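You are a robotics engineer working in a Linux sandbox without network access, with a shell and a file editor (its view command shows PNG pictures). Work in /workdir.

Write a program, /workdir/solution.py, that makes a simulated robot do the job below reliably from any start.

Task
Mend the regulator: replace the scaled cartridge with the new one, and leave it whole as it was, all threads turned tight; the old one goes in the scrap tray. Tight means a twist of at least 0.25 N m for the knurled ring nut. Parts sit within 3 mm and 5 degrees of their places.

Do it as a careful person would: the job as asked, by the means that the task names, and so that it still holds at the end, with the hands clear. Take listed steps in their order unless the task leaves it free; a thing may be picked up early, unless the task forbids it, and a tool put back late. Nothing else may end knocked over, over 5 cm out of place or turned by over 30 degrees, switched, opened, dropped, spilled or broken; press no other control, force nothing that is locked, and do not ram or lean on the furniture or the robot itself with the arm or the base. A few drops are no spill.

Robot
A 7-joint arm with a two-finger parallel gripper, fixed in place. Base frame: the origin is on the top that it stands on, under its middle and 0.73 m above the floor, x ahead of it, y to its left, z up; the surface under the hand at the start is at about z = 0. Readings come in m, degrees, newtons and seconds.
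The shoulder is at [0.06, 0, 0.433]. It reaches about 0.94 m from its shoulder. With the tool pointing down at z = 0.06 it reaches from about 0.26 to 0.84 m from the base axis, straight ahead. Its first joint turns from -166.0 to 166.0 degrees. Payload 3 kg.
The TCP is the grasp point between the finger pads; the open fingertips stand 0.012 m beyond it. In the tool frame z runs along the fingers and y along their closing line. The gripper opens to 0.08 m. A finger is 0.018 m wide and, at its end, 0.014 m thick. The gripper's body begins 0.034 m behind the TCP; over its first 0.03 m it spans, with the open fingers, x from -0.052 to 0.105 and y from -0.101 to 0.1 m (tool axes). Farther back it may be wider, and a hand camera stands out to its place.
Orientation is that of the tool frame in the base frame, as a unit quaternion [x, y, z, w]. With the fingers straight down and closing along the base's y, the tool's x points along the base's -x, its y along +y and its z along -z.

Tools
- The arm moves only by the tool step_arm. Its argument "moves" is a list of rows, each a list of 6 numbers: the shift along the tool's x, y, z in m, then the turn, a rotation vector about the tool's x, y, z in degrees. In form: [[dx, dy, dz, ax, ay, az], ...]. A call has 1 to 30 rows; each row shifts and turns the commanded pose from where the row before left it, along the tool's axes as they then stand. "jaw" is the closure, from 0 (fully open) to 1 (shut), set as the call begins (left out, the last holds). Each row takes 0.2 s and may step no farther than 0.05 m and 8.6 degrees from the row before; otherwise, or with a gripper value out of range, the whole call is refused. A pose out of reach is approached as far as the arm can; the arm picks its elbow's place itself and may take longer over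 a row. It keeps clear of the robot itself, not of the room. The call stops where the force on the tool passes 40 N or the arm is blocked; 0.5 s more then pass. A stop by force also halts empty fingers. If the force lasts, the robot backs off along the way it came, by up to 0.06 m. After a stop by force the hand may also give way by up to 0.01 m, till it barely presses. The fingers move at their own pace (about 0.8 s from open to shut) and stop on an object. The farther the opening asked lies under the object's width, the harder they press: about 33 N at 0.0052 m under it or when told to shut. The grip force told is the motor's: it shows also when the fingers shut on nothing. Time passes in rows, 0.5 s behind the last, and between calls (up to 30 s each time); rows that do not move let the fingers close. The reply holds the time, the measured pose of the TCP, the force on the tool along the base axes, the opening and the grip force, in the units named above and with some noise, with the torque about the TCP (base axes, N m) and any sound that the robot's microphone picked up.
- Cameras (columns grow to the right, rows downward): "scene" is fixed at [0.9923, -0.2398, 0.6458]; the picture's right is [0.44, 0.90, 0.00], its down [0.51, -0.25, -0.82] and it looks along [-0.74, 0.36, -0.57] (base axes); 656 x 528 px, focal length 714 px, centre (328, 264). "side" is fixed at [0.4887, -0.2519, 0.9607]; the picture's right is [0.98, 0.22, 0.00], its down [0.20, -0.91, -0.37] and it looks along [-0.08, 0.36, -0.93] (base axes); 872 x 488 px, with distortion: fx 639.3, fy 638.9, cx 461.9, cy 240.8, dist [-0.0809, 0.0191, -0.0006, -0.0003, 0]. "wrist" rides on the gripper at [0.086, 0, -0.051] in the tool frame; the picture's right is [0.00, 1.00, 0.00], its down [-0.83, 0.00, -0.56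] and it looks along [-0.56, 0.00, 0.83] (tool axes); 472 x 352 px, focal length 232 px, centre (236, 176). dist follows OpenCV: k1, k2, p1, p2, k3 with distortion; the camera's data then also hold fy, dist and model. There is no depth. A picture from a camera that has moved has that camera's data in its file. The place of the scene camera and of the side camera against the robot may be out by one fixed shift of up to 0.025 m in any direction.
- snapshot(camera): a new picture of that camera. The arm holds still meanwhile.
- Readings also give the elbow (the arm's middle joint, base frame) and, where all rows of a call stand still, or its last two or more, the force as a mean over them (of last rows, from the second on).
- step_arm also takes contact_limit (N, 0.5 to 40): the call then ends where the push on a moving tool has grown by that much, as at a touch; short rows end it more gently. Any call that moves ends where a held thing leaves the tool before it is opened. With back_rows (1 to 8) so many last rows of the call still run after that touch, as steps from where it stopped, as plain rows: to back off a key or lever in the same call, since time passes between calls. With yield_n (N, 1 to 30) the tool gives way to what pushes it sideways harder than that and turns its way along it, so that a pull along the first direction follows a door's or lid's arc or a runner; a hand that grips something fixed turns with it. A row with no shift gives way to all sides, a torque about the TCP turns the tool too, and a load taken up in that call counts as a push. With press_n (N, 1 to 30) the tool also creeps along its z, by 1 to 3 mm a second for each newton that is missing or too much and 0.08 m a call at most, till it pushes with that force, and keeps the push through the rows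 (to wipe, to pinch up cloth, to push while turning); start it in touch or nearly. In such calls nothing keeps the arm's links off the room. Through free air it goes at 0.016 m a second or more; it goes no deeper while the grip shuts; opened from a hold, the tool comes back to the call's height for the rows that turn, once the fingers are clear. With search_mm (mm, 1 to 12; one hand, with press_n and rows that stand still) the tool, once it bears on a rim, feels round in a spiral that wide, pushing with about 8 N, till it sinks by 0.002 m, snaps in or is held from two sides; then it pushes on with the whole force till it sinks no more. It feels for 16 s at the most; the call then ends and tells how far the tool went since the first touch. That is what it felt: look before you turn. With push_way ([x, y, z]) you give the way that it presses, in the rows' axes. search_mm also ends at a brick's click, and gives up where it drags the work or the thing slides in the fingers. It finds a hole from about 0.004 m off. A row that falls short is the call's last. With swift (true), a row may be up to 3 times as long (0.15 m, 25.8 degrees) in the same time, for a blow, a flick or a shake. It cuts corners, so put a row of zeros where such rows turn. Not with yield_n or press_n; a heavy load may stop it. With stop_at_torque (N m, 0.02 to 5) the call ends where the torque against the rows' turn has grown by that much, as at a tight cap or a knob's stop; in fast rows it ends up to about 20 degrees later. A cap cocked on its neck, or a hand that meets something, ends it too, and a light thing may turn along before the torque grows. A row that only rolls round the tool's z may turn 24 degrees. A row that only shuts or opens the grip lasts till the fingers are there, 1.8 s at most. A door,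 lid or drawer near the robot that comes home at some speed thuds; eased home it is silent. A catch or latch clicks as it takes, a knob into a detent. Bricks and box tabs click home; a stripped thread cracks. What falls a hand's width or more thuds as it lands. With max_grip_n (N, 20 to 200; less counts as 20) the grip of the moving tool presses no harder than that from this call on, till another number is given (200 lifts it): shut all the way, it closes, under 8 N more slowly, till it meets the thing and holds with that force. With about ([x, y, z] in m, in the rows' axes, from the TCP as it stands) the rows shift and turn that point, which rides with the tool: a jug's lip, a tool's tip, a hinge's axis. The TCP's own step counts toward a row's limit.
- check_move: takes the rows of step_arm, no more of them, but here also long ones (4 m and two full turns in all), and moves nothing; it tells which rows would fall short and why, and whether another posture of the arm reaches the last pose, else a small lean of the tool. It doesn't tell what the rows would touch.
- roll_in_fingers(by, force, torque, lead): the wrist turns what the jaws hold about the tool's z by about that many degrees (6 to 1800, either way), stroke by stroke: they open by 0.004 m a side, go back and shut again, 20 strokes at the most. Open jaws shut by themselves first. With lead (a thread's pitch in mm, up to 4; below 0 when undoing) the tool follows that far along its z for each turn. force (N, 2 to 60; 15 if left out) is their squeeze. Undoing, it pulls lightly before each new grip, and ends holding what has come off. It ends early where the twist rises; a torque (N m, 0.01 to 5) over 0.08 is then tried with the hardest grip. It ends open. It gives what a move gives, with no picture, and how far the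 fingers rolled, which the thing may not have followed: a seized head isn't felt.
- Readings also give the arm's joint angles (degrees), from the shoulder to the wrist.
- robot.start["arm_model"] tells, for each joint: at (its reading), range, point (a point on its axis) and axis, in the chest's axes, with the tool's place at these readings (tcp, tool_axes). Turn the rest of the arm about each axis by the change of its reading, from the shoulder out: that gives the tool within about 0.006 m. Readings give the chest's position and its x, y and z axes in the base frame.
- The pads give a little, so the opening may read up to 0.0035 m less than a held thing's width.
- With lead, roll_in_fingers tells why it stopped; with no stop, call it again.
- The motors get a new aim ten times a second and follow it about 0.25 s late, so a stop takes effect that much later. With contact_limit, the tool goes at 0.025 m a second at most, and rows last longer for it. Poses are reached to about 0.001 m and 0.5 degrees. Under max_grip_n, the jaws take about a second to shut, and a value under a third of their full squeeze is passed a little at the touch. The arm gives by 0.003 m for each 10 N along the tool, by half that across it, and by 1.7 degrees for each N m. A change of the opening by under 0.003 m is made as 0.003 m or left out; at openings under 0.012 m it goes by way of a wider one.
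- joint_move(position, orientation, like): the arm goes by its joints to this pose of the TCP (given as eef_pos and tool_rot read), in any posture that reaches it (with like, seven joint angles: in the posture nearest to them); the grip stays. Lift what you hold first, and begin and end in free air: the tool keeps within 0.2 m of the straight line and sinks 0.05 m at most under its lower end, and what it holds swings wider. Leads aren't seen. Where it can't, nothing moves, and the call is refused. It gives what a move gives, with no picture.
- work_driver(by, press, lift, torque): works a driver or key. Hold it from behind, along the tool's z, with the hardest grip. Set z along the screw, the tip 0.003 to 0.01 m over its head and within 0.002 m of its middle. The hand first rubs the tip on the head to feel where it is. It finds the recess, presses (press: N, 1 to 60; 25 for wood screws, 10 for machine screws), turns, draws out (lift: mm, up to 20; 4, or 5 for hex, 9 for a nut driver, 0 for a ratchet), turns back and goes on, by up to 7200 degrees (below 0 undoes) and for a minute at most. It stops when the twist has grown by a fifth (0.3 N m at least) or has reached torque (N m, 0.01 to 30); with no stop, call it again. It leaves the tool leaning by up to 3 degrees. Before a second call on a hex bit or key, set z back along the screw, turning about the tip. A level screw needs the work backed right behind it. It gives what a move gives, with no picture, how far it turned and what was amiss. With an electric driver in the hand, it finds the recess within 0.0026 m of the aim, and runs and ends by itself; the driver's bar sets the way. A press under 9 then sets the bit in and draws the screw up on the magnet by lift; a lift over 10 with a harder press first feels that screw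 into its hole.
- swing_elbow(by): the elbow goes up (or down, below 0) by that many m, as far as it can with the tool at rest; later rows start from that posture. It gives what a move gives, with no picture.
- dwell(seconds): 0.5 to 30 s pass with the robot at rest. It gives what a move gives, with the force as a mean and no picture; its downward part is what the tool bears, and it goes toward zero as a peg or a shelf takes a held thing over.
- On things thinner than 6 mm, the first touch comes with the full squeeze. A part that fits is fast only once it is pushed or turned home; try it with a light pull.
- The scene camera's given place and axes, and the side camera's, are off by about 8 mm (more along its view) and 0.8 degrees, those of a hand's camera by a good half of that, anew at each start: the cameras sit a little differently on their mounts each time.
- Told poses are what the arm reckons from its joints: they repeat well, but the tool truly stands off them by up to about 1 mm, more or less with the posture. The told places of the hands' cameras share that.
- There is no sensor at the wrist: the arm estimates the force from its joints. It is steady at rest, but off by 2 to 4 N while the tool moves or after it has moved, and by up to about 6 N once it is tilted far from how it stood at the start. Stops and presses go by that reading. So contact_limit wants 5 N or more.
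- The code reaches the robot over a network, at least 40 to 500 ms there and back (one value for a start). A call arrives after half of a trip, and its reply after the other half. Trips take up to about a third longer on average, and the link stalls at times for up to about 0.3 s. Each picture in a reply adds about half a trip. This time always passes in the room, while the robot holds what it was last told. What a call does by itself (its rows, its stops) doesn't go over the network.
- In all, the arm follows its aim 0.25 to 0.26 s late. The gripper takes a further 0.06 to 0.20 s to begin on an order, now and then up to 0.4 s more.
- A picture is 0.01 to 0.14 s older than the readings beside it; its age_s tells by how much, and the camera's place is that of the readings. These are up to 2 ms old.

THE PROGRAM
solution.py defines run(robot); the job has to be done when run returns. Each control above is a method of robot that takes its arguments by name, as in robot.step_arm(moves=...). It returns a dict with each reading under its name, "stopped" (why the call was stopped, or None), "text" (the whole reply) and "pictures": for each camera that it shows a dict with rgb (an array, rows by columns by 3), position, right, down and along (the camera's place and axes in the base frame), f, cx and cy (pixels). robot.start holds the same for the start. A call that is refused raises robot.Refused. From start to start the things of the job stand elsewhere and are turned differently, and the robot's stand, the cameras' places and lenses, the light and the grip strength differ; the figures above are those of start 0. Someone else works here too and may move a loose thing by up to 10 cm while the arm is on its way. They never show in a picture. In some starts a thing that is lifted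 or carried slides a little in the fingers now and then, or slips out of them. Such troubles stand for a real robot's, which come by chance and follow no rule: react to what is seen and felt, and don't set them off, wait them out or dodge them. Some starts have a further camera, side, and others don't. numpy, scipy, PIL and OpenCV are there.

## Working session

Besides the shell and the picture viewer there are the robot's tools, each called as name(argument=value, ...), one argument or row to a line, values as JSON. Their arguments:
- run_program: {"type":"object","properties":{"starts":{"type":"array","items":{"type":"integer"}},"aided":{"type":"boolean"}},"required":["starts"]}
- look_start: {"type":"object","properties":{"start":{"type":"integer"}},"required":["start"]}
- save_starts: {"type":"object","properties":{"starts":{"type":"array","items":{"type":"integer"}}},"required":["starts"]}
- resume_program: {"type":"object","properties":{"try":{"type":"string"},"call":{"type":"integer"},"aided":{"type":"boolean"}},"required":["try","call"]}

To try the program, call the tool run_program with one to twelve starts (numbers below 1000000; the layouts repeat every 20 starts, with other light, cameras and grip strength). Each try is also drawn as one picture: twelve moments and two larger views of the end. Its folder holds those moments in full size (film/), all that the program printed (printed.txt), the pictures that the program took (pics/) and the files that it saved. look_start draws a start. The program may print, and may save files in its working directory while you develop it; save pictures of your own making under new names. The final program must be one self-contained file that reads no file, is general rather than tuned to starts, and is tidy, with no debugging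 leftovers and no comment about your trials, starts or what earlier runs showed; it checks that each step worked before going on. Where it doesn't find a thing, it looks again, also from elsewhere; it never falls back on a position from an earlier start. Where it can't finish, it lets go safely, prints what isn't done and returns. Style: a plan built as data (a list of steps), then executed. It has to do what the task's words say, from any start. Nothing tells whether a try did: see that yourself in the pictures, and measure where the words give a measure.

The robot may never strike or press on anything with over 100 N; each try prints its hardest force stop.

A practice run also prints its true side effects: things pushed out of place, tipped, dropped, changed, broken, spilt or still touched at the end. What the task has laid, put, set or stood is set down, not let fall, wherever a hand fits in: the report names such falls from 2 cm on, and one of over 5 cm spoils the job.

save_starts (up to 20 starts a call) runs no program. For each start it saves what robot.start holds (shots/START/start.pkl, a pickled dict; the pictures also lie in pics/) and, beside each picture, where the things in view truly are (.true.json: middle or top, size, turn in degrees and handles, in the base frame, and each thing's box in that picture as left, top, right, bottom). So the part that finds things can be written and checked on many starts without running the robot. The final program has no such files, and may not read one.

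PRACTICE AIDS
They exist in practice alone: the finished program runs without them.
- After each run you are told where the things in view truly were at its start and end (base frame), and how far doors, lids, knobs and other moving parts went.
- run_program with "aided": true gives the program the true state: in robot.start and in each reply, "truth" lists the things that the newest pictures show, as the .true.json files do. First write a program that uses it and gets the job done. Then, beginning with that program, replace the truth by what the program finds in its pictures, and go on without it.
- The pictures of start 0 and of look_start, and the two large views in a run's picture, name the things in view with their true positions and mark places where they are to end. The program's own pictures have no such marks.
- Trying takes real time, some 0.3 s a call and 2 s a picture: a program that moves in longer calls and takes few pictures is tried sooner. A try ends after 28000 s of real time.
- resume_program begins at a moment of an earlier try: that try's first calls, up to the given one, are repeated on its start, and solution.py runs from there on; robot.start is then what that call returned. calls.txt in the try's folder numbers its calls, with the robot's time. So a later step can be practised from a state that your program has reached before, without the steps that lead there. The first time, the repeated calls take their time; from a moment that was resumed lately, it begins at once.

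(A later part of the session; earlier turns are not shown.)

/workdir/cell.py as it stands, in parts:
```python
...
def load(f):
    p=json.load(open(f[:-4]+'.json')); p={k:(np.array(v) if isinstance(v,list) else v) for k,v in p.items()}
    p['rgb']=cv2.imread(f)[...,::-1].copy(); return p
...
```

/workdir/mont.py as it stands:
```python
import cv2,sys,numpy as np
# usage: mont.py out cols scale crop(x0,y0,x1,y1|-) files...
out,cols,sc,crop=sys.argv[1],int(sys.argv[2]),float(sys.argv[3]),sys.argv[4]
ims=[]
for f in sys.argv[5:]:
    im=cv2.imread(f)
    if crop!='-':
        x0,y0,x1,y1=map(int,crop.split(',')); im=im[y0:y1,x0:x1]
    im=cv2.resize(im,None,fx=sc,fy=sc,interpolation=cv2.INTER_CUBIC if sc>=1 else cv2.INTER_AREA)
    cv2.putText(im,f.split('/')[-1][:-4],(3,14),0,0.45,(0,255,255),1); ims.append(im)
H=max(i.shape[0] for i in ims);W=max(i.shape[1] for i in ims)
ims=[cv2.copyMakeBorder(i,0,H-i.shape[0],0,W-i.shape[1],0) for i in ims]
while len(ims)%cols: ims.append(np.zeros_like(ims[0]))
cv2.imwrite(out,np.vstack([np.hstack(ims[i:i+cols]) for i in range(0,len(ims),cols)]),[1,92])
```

View /workdir/v/c.jpg

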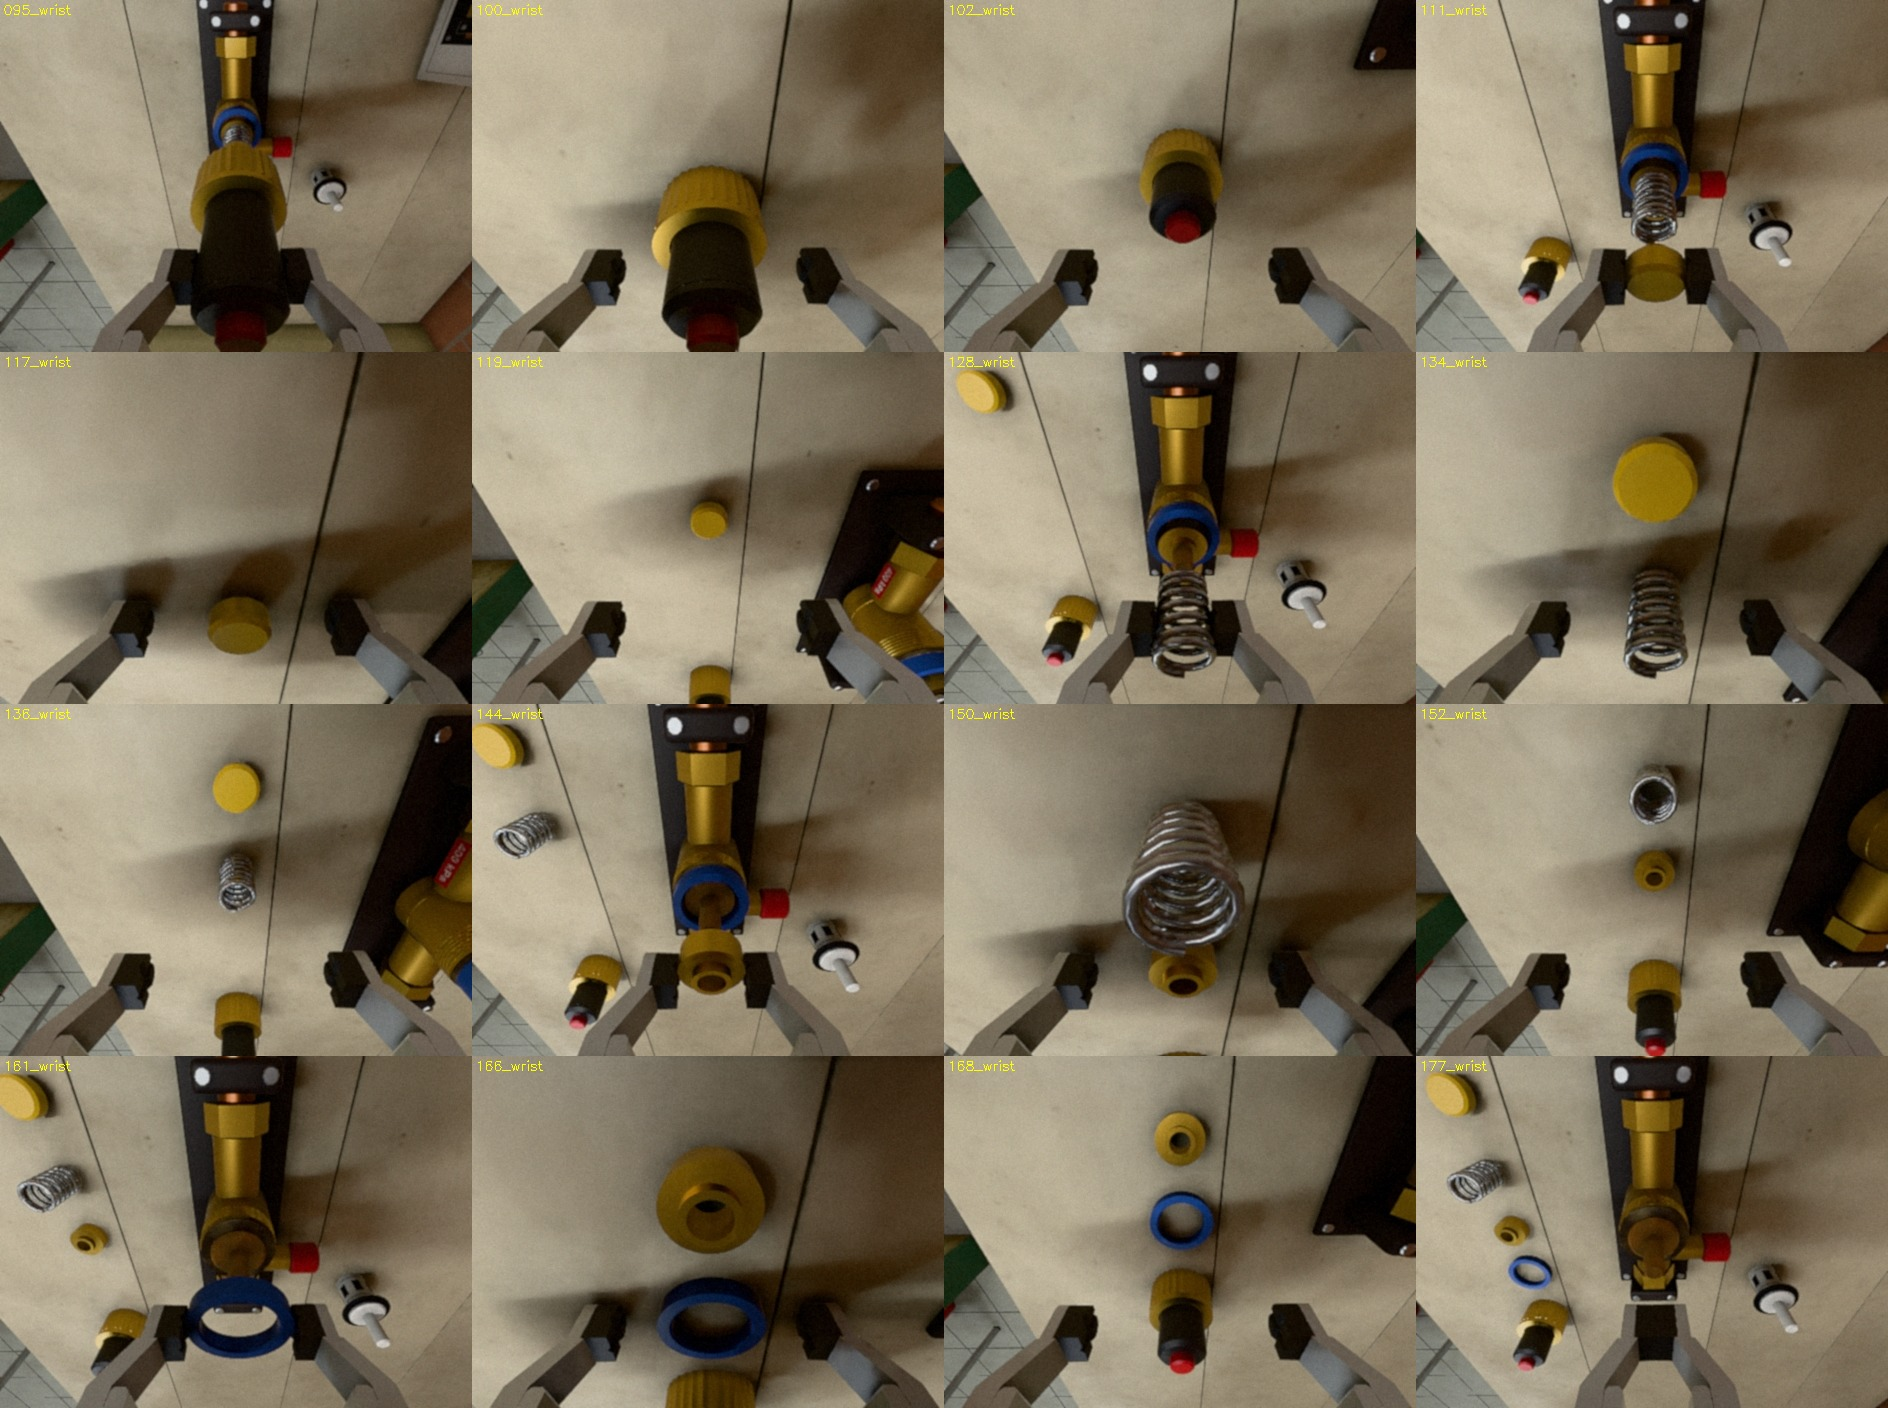

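```bash
cd /workdir && python3 mont.py v/c.jpg 4 1.0 - runs/016*/pics/{004,011,018,025,032,039,046,054,061,068}_wrist.png runs/010*/pics/{010,033}_wrist.png; cat ba.py | head -50; cat runs/016*/printed.txt | head -30
```

```text
from cell import *
from scipy.optimize import least_squares
from scipy.spatial.transform import Rotation as Rot
fs=sorted(glob.glob('runs/016_start0/pics/*wrist.png'))[1:]
P=[load(f) for f in fs]
for p in P: p['cx']-=.5;p['cy']-=.5
c=np.array([0.5,0.055,0])
def model(m):
    px,py,pz,bx,by,bz=m
    return np.array([[sx*px,sy*py,pz] for sx in (-1,1) for sy in (-1,1)]+[[sx*bx,sy*by,bz] for sx in (-1,1) for sy in (-1,1)])+c
def cam(p,e):
    R=np.array([p['right'],p['down'],p['along']]).T; R2=R@Rot.from_rotvec(e[3:6]).as_matrix()
    return dict(p,position=p['position']+R@e[:3],right=R2[:,0],down=R2[:,1],along=R2[:,2])
def blob(p,uv,r):
    g=p['rgb'][...,2].astype(np.float32); s=r*0.7
    D=cv2.GaussianBlur(g,(0,0),s)-cv2.GaussianBlur(g,(0,0),s*1.6)
    u,v=np.round(uv).astype(int); k=4
    if not(10<u<462 and 10<v<342): return
    w=D[v-k:v+k+1,u-k:u+k+1]; j,i=np.unravel_index(w.argmax(),w.shape)
    if w.max()<5 or min(i,j)==0 or max(i,j)==2*k: return
    q=lambda a,b,c:0.5*(a-c)/(a-2*b+c)
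    return np.array([u+i-k+q(*w[j,i-1:i+2]),v+j-k+q(*w[j-1:j+2,i])])
x=np.r_[np.load('v/e0.npy'),0.1028,0.0313,0.0082,0.0883,0.0167,0.0513,0,0,0]
for it in range(3):
    obs=[]
    for i,p in enumerate(P):
        q=cam(p,x)
        for k,X in enumerate(model(x[6:12])):
            b=blob(p,proj(q,X),0.0035*232/((X-q['position'])@q['along']))
            if b is not None: obs.append((i,k,b))
    def res(x):
        M=model(x[6:12])+[x[12],x[13],0]; Q=[cam(p,x) for p in P]; return np.concatenate([proj(dict(Q[i],f=Q[i]['f']+x[14]),M[k])-uv for i,k,uv in obs])
    r=least_squares(res,x,loss='cauchy',f_scale=0.4,x_scale=np.r_[np.ones(14)*1e-3,1]); x=r.x
    print(len(obs),x.round(4),np.median(np.abs(r.fun)))
e=r.fun.reshape(-1,2)
for i in range(len(P)): print(i,[(k,*e[n].round(1).tolist()) for n,(j,k,_) in enumerate(obs) if j==i])
np.save('v/e0.npy',x[:6])
```

View /workdir/v/c.jpg

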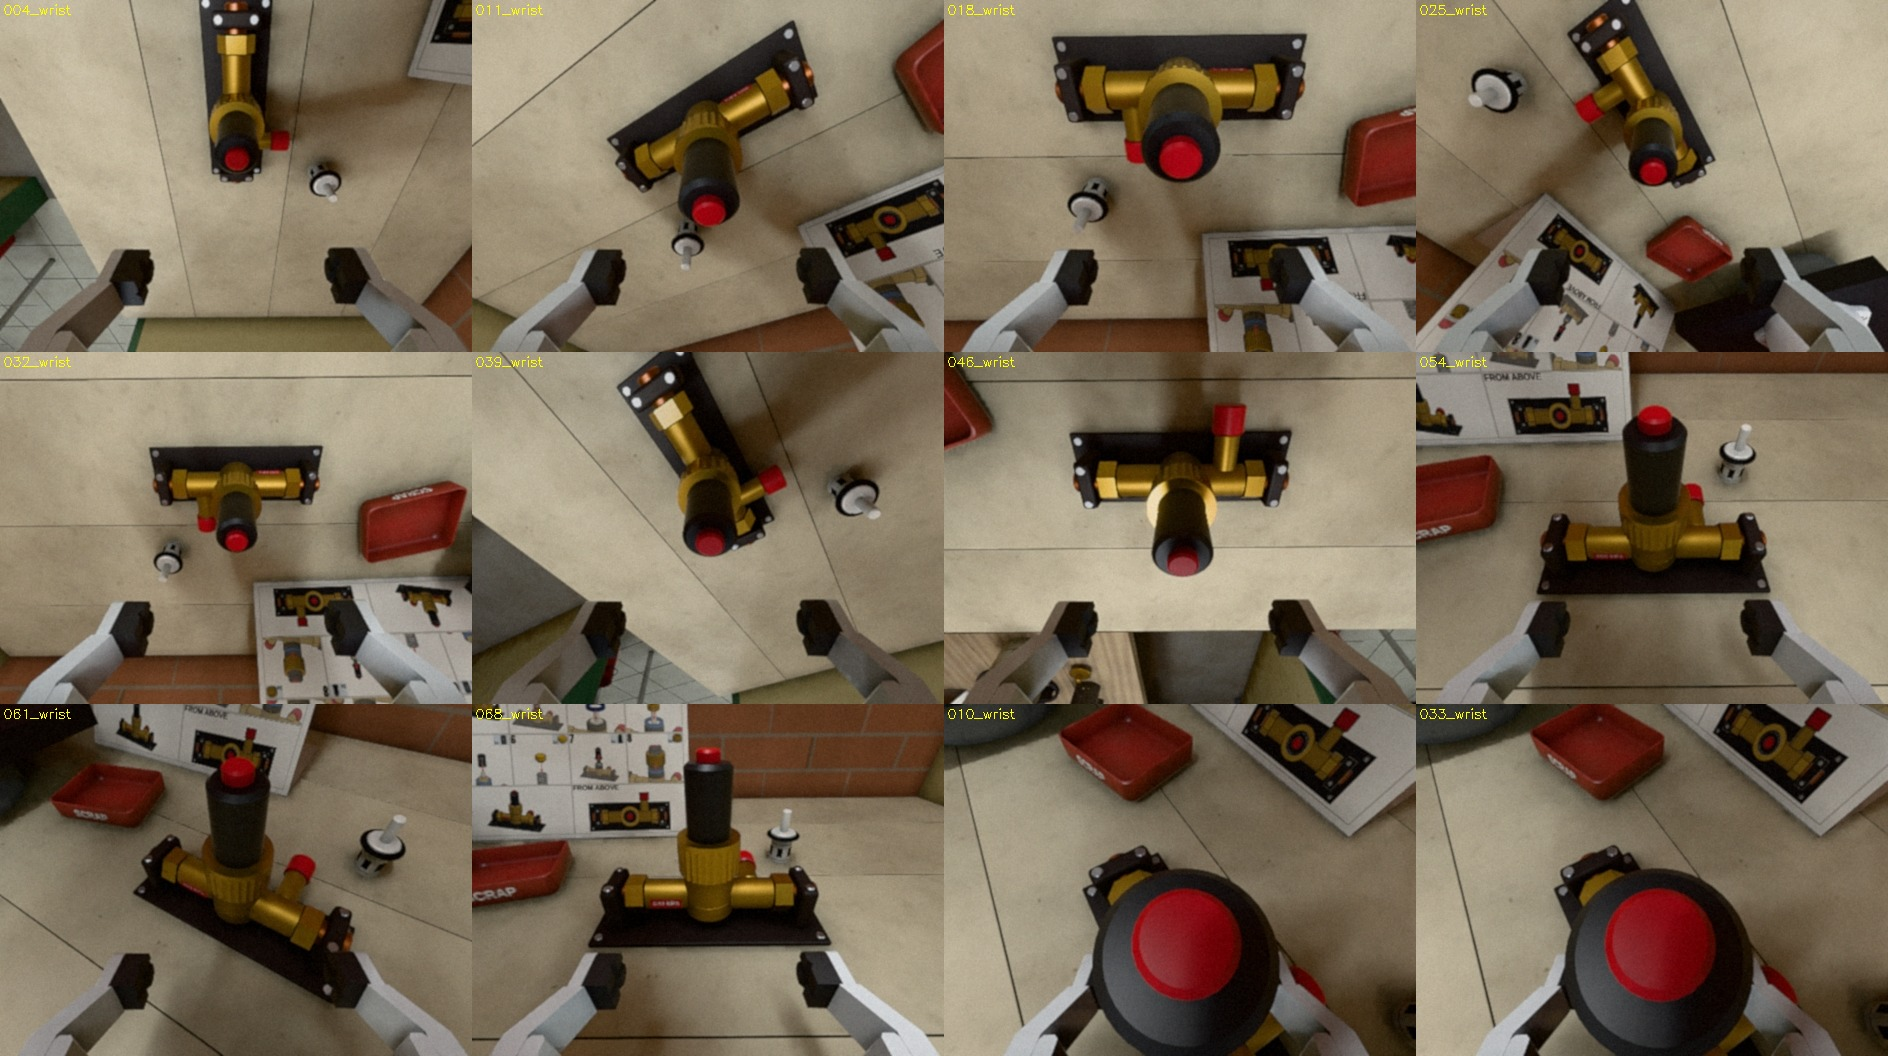

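```bash
cd /workdir && mkdir -p dev && cat > src/00_head.py <<'EOF'
"""Mend the pressure regulator: swap its scaled cartridge for the new one.

The job is the list PLAN at the end of this file. The things are found by fitting
their known shapes to the pictures. Lengths are in metres, angles in degrees.
"""
from dataclasses import dataclass, field

import cv2
import numpy as np
from scipy.spatial.transform import Rotation


class Trouble(Exception):
    """A step cannot be finished."""


# ---------------------------------------------------------------- geometry

EOF
cat > src/10_geom.py <<'EOF'
MM = 0.001
UP = np.array([0.0, 0.0, 1.0])
inverse = np.linalg.inv


def length(v):
    return np.linalg.norm(v, axis=-1)


def unit(v):
    return v / np.maximum(length(v), 1e-12)[..., None]


def wrapped(degrees):
    return (degrees + 180) % 360 - 180


def bearing(v):
    return np.degrees(np.arctan2(v[..., 1], v[..., 0]))


def pose(position=(0, 0, 0), rotation=np.eye(3)):
    """One homogeneous transform, or a stack of them."""
    position = np.asarray(position, float)
    T = np.zeros(np.broadcast_shapes(position.shape[:-1], rotation.shape[:-2]) + (4, 4))
    T[..., :3, :3], T[..., :3, 3], T[..., 3, 3] = rotation, position, 1
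    return T


def turned(axis, degrees):
    vector = np.multiply.outer(np.radians(degrees), np.eye(3)["xyz".index(axis)])
    return pose(rotation=Rotation.from_rotvec(vector).as_matrix())


def nudge(twist):
    """The transform of a shift and a rotation vector in radians."""
    return pose(twist[:3], Rotation.from_rotvec(twist[3:]).as_matrix())


def moved(T, points):
    return np.asarray(points) @ np.swapaxes(T[..., :3, :3], -1, -2) + T[..., None, :3, 3]


def raised(T, height):
    return pose(np.multiply.outer(height, UP)) @ T


def tilt(T):
    return np.degrees(np.arccos(np.clip(T[..., 2, 2], -1, 1)))


def pointing(heading, lean=0.0):
    """The tool pointing down, its camera looking along heading and swung upward by lean."""
    return turned("z", heading) @ turned("y", 180 + np.asarray(lean))


def stance(T):
    """The heading and the lean of a tool pose."""
    heading = wrapped(bearing(T[..., :3, 1]) - 90)
    return heading, np.degrees(np.arctan2(T[..., 2, 0], -T[..., 2, 2]))


def grid(*axes):
    return np.stack(np.meshgrid(*axes, indexing="ij"), -1).reshape(-1, len(axes))


EOF
cat > src/20_shapes.py <<'EOF'
# ---------------------------------------------------------------- shapes

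BENCH, BLACK, WHITE, GREY, BRASS, YELLOW, RED, BLUE, STEEL, BROWN, VAGUE = range(11)


class Cone:
    """The surface that the line from (r0, z0) to (r1, z1) sweeps round the z axis of frame."""

    def __init__(self, start, end, colour, frame):
        self.start, self.step = np.array(start), np.subtract(end, start)
        self.colour, self.inward = colour, inverse(frame)
        self.radius = max(start[0], end[0])
        self.low, self.high = sorted((start[1], end[1]))
        self.corners = moved(frame, grid(*[(-self.radius, self.radius)] * 2, (self.low, self.high)))

    def hit(self, origin, rays):
        o, d = moved(self.inward, origin[None])[0], rays @ self.inward[:3, :3].T
        b, a = unit(self.step) * (-1, 1)
        w0, w1 = a * self.start[0] + b * (self.start[1] - o[2]), -b * d[:, 2]
        A, B, C = d[:, 0] ** 2 + d[:, 1] ** 2, d[:, :2] @ o[:2], o[:2] @ o[:2]
        square = a * a * (B * B - A * C) + A * w0 * w0 - 2 * B * w0 * w1 + C * w1 * w1
        root = a * np.sqrt(np.maximum(square, 0)) * np.array([[-1], [1]])
        t = (w0 * w1 - a * a * B + root) / (a * a * A - w1 * w1 + 1e-15)
        r = np.sqrt(np.maximum(A * t * t + 2 * B * t + C, 0)) - self.start[0]
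        z = o[2] + t * d[:, 2] - self.start[1]
        along = (r * self.step[0] + z * self.step[1]) / (self.step @ self.step)
        on = (square >= 0) & (t > 0) & (along >= 0) & (along <= 1) & (np.abs(a * r + b * z) < 1e-5)
        return np.where(on, t, np.inf).min(0)

    def distance(self, points):
        p = moved(self.inward, points)
        return np.hypot(np.maximum(length(p[:, :2]) - self.radius, 0),
                        p[:, 2] - np.clip(p[:, 2], self.low, self.high))


class Box:
    """A block between two corners, given in mm in the axes of frame."""

    def __init__(self, corner, opposite, colour, frame=pose()):
        self.low, self.high = np.sort([corner, opposite], 0) * MM
        self.colour, self.inward = colour, inverse(frame)
        self.corners = moved(frame, grid(*zip(self.low, self.high)))

    def hit(self, origin, rays):
        o, d = moved(self.inward, origin[None])[0], rays @ self.inward[:3, :3].T + 1e-12
        one, other = (self.low - o) / d, (self.high - o) / d
        near, far = np.minimum(one, other).max(1), np.maximum(one, other).min(1)
        return np.where((near < far) & (near > 0), near, np.inf)

    def distance(self, points):
        p = moved(self.inward, points)
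        return length(p - np.clip(p, self.low, self.high))


def lathe(*profile, frame=pose()):
    """Cones through the points (r, z, colour up to this point) of a profile in mm."""
    return [Cone(np.multiply(a[:2], MM), np.multiply(b[:2], MM), b[2], frame)
            for a, b in zip(profile, profile[1:])]


def rod(radius, low, high, colour, frame=pose()):
    return lathe((0, low), (radius, low, colour), (radius, high, colour), (0, high, colour), frame=frame)


def cartridge_shape(body, cage):
    return lathe((0, 0), (14, 0, cage), (14, 8, cage), (14, 28, VAGUE), (14, 38, cage), (23.5, 38, BLACK),
                 (23.5, 43, BLACK), (17, 43, BLACK), (17, 47, body), (5.8, 47, body), (5.8, 77, body), (0, 77, body))


def regulator_shape():
    along, across = turned("y", 90), turned("x", -90)
    pipe, branch = pose((0, 0, 0.030)) @ along, pose((0.042, 0, 0.030)) @ across
    shape = [Box((-113, -38, 0), (113, 38, 4), BLACK)]
    shape += rod(15, -62, 62, BRASS, pipe) + rod(9, 0, 64, BRASS, branch) + rod(11, 64, 85, RED, branch)
    shape += lathe((0, 8), (21, 8, BRASS), (21, 55, BRASS), (25, 55, BRASS), (25, 72, BRASS), (15, 72, BRASS),
                   (15, 35, VAGUE), (0, 35, VAGUE))
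    for side in (-1, 1):
        shape += rod(19, 60 * side, 79 * side, VAGUE, pipe) + rod(12, 79 * side, 109 * side, VAGUE, pipe)
        shape += [Box((84 * side, -23, 4), (98 * side, 23, 49), BLACK)]
    return shape


def tray_shape():
    shape = [Box((-63, -53, 0), (63, 53, 4), RED)]
    for side in (-1, 1):
        shape += [Box((62 * side, -50, 0), (65 * side, 50, 30), RED), Box((-60, 52 * side, 0), (60, 55 * side, 30), RED)]
    return shape


def leaflet_shape():
    return [Box((-210, 0, -2), (210, 328, 2), WHITE, pose((0, -0.0965, 0)) @ turned("x", 54))]


def hand_shape(opening):
    """What the wrist camera sees of the fingers, in the tool frame."""
    shape, gap = [], opening / MM / 2
    for side in (-1, 1):
        shape += [Box((-11, (gap - 0.5) * side, -13), (11, (gap + 17) * side, 14), VAGUE),
                  Box((-13, (gap + 4) * side, -50), (13, (gap + 32) * side, -5), VAGUE)]
    return shape


SHAPES = {
    "regulator": regulator_shape(),
    "tray": tray_shape(),
    "leaflet": leaflet_shape(),
    "old cartridge": cartridge_shape(BROWN, BROWN),
    "new cartridge": cartridge_shape(WHITE, GREY),
    "slip ring": lathe((18, 0), (23.5, 0, BLUE), (23.5, 9, BLUE), (18, 9, BLUE), (18, 0, BLUE)),
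    "spring seat": lathe((6, 0), (15, 0, BRASS), (15, 12, BRASS), (9, 12, BRASS), (9, 17, BRASS), (6, 17, BRASS),
                         (6, 0, BRASS)),
    "spring": lathe((9.5, 0), (12.5, 0, STEEL), (12.5, 40, STEEL), (9.5, 40, STEEL), (9.5, 0, STEEL)),
    "spring button": lathe((0, 0), (9, 0, YELLOW), (9, 6, YELLOW), (13.5, 6, YELLOW), (13.5, 15, YELLOW),
                           (11.5, 17, YELLOW), (0, 17, YELLOW)),
    "bonnet": lathe((16, 0), (23.5, 0, BLACK), (23.5, 6, BLACK), (19, 6, BLACK), (19, 60, BLACK), (15, 66, BLACK),
                    (10, 66, BLACK), (10, 74, RED), (0, 74, RED)),
    "ring nut": lathe((25, 0), (27.5, 0, BRASS), (27.5, 33, BRASS), (20, 33, BRASS), (20, 29, BRASS),
                      (25, 29, BRASS), (25, 0, BRASS)),
}


EOF
cat > dev/build.sh <<'EOF'
#!/bin/bash
# build.sh [extra dev files...]
cd /workdir; cat src/*.py "$@" > solution.py; python3 -m py_compile solution.py
EOF
chmod +x dev/build.sh
cat > dev/ov.py <<'EOF'
# overlay helper
import sys; sys.path.insert(0,'/workdir')
import glob,json
for f in sorted(glob.glob('/workdir/src/*.py')): exec(compile(open(f).read(),f,'exec'))
import cell
E0=np.load('/workdir/v/e0.npy')
def camT(p,e=E0):
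    return pose(p['position'],Rotation.from_matrix(np.array([p['right'],p['down'],p['along']]).T).as_matrix())@nudge(e)
def overlay(f,bodies,crop,sc=4,e=E0,gain=1.5):
    p=cell.load(f); C=camT(p,e); x0,y0,x1,y1=crop
    uv=grid(np.arange(y0*sc,y1*sc),np.arange(x0*sc,x1*sc))[:,::-1]; uv=(uv+.5)/sc
    d=np.c_[(uv-[p['cx'],p['cy']])/p['f'],np.ones(len(uv))]@C[:3,:3].T
    best=np.full(len(d),np.inf); lab=np.zeros(len(d),int); k=0
    for sh,T in bodies:
        I=inverse(T); o=moved(I,C[None,:3,3])[0]; dd=d@I[:3,:3].T
        for s in sh:
            k+=1; t=s.hit(o,dd); m=t<best; best[m]=t[m]; lab[m]=k
    lab=lab.reshape((y1-y0)*sc,-1)
    im=cv2.resize(np.clip(p['rgb'][y0:y1,x0:x1,::-1]*gain,0,255).astype(np.uint8),None,fx=sc,fy=sc,interpolation=cv2.INTER_CUBIC)
    ed=np.zeros(lab.shape,bool); ed[1:]|=lab[1:]!=lab[:-1]; ed[:,1:]|=lab[:,1:]!=lab[:,:-1]
    yy,xx=np.mgrid[:lab.shape[0],:lab.shape[1]]; ed&=((yy//3+xx//3)%2==0)
    im[ed]=(255,255,0); return im
def tile(ims,cols,out='/workdir/v/a.jpg'):
    H=max(i.shape[0] for i in ims);W=max(i.shape[1] for i in ims)
    ims=[cv2.copyMakeBorder(i,0,H-i.shape[0],0,W-i.shape[1],0) for i in ims]
    while len(ims)%cols: ims.append(np.zeros_like(ims[0]))
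    cv2.imwrite(out,np.vstack([np.hstack(ims[i:i+cols]) for i in range(0,len(ims),cols)]),[1,90])
EOF
mv src/30_kin.py dev/old_kin.py
cat > /tmp/t.py <<'EOF'
exec(open('/workdir/dev/ov.py').read())
G=pose((.5,.055,0)); S=SHAPES
B=[(S['regulator'],G),(S['ring nut'],raised(G,.064)),(S['bonnet'],raised(G,.087)),(S['new cartridge'],pose((.608,.185,0)))]
d='/workdir/runs/016_start0/pics/'
tile([overlay(d+'068_wrist.png',B,(105,30,370,250),3),overlay(d+'046_wrist.png',B,(110,30,375,250),3),overlay(d+'061_wrist.png',B,(125,45,410,305),3),overlay(d+'018_wrist.png',B,(100,20,385,240),3)],2)
EOF
python3 /tmp/t.py
```

```text
(no output)
```

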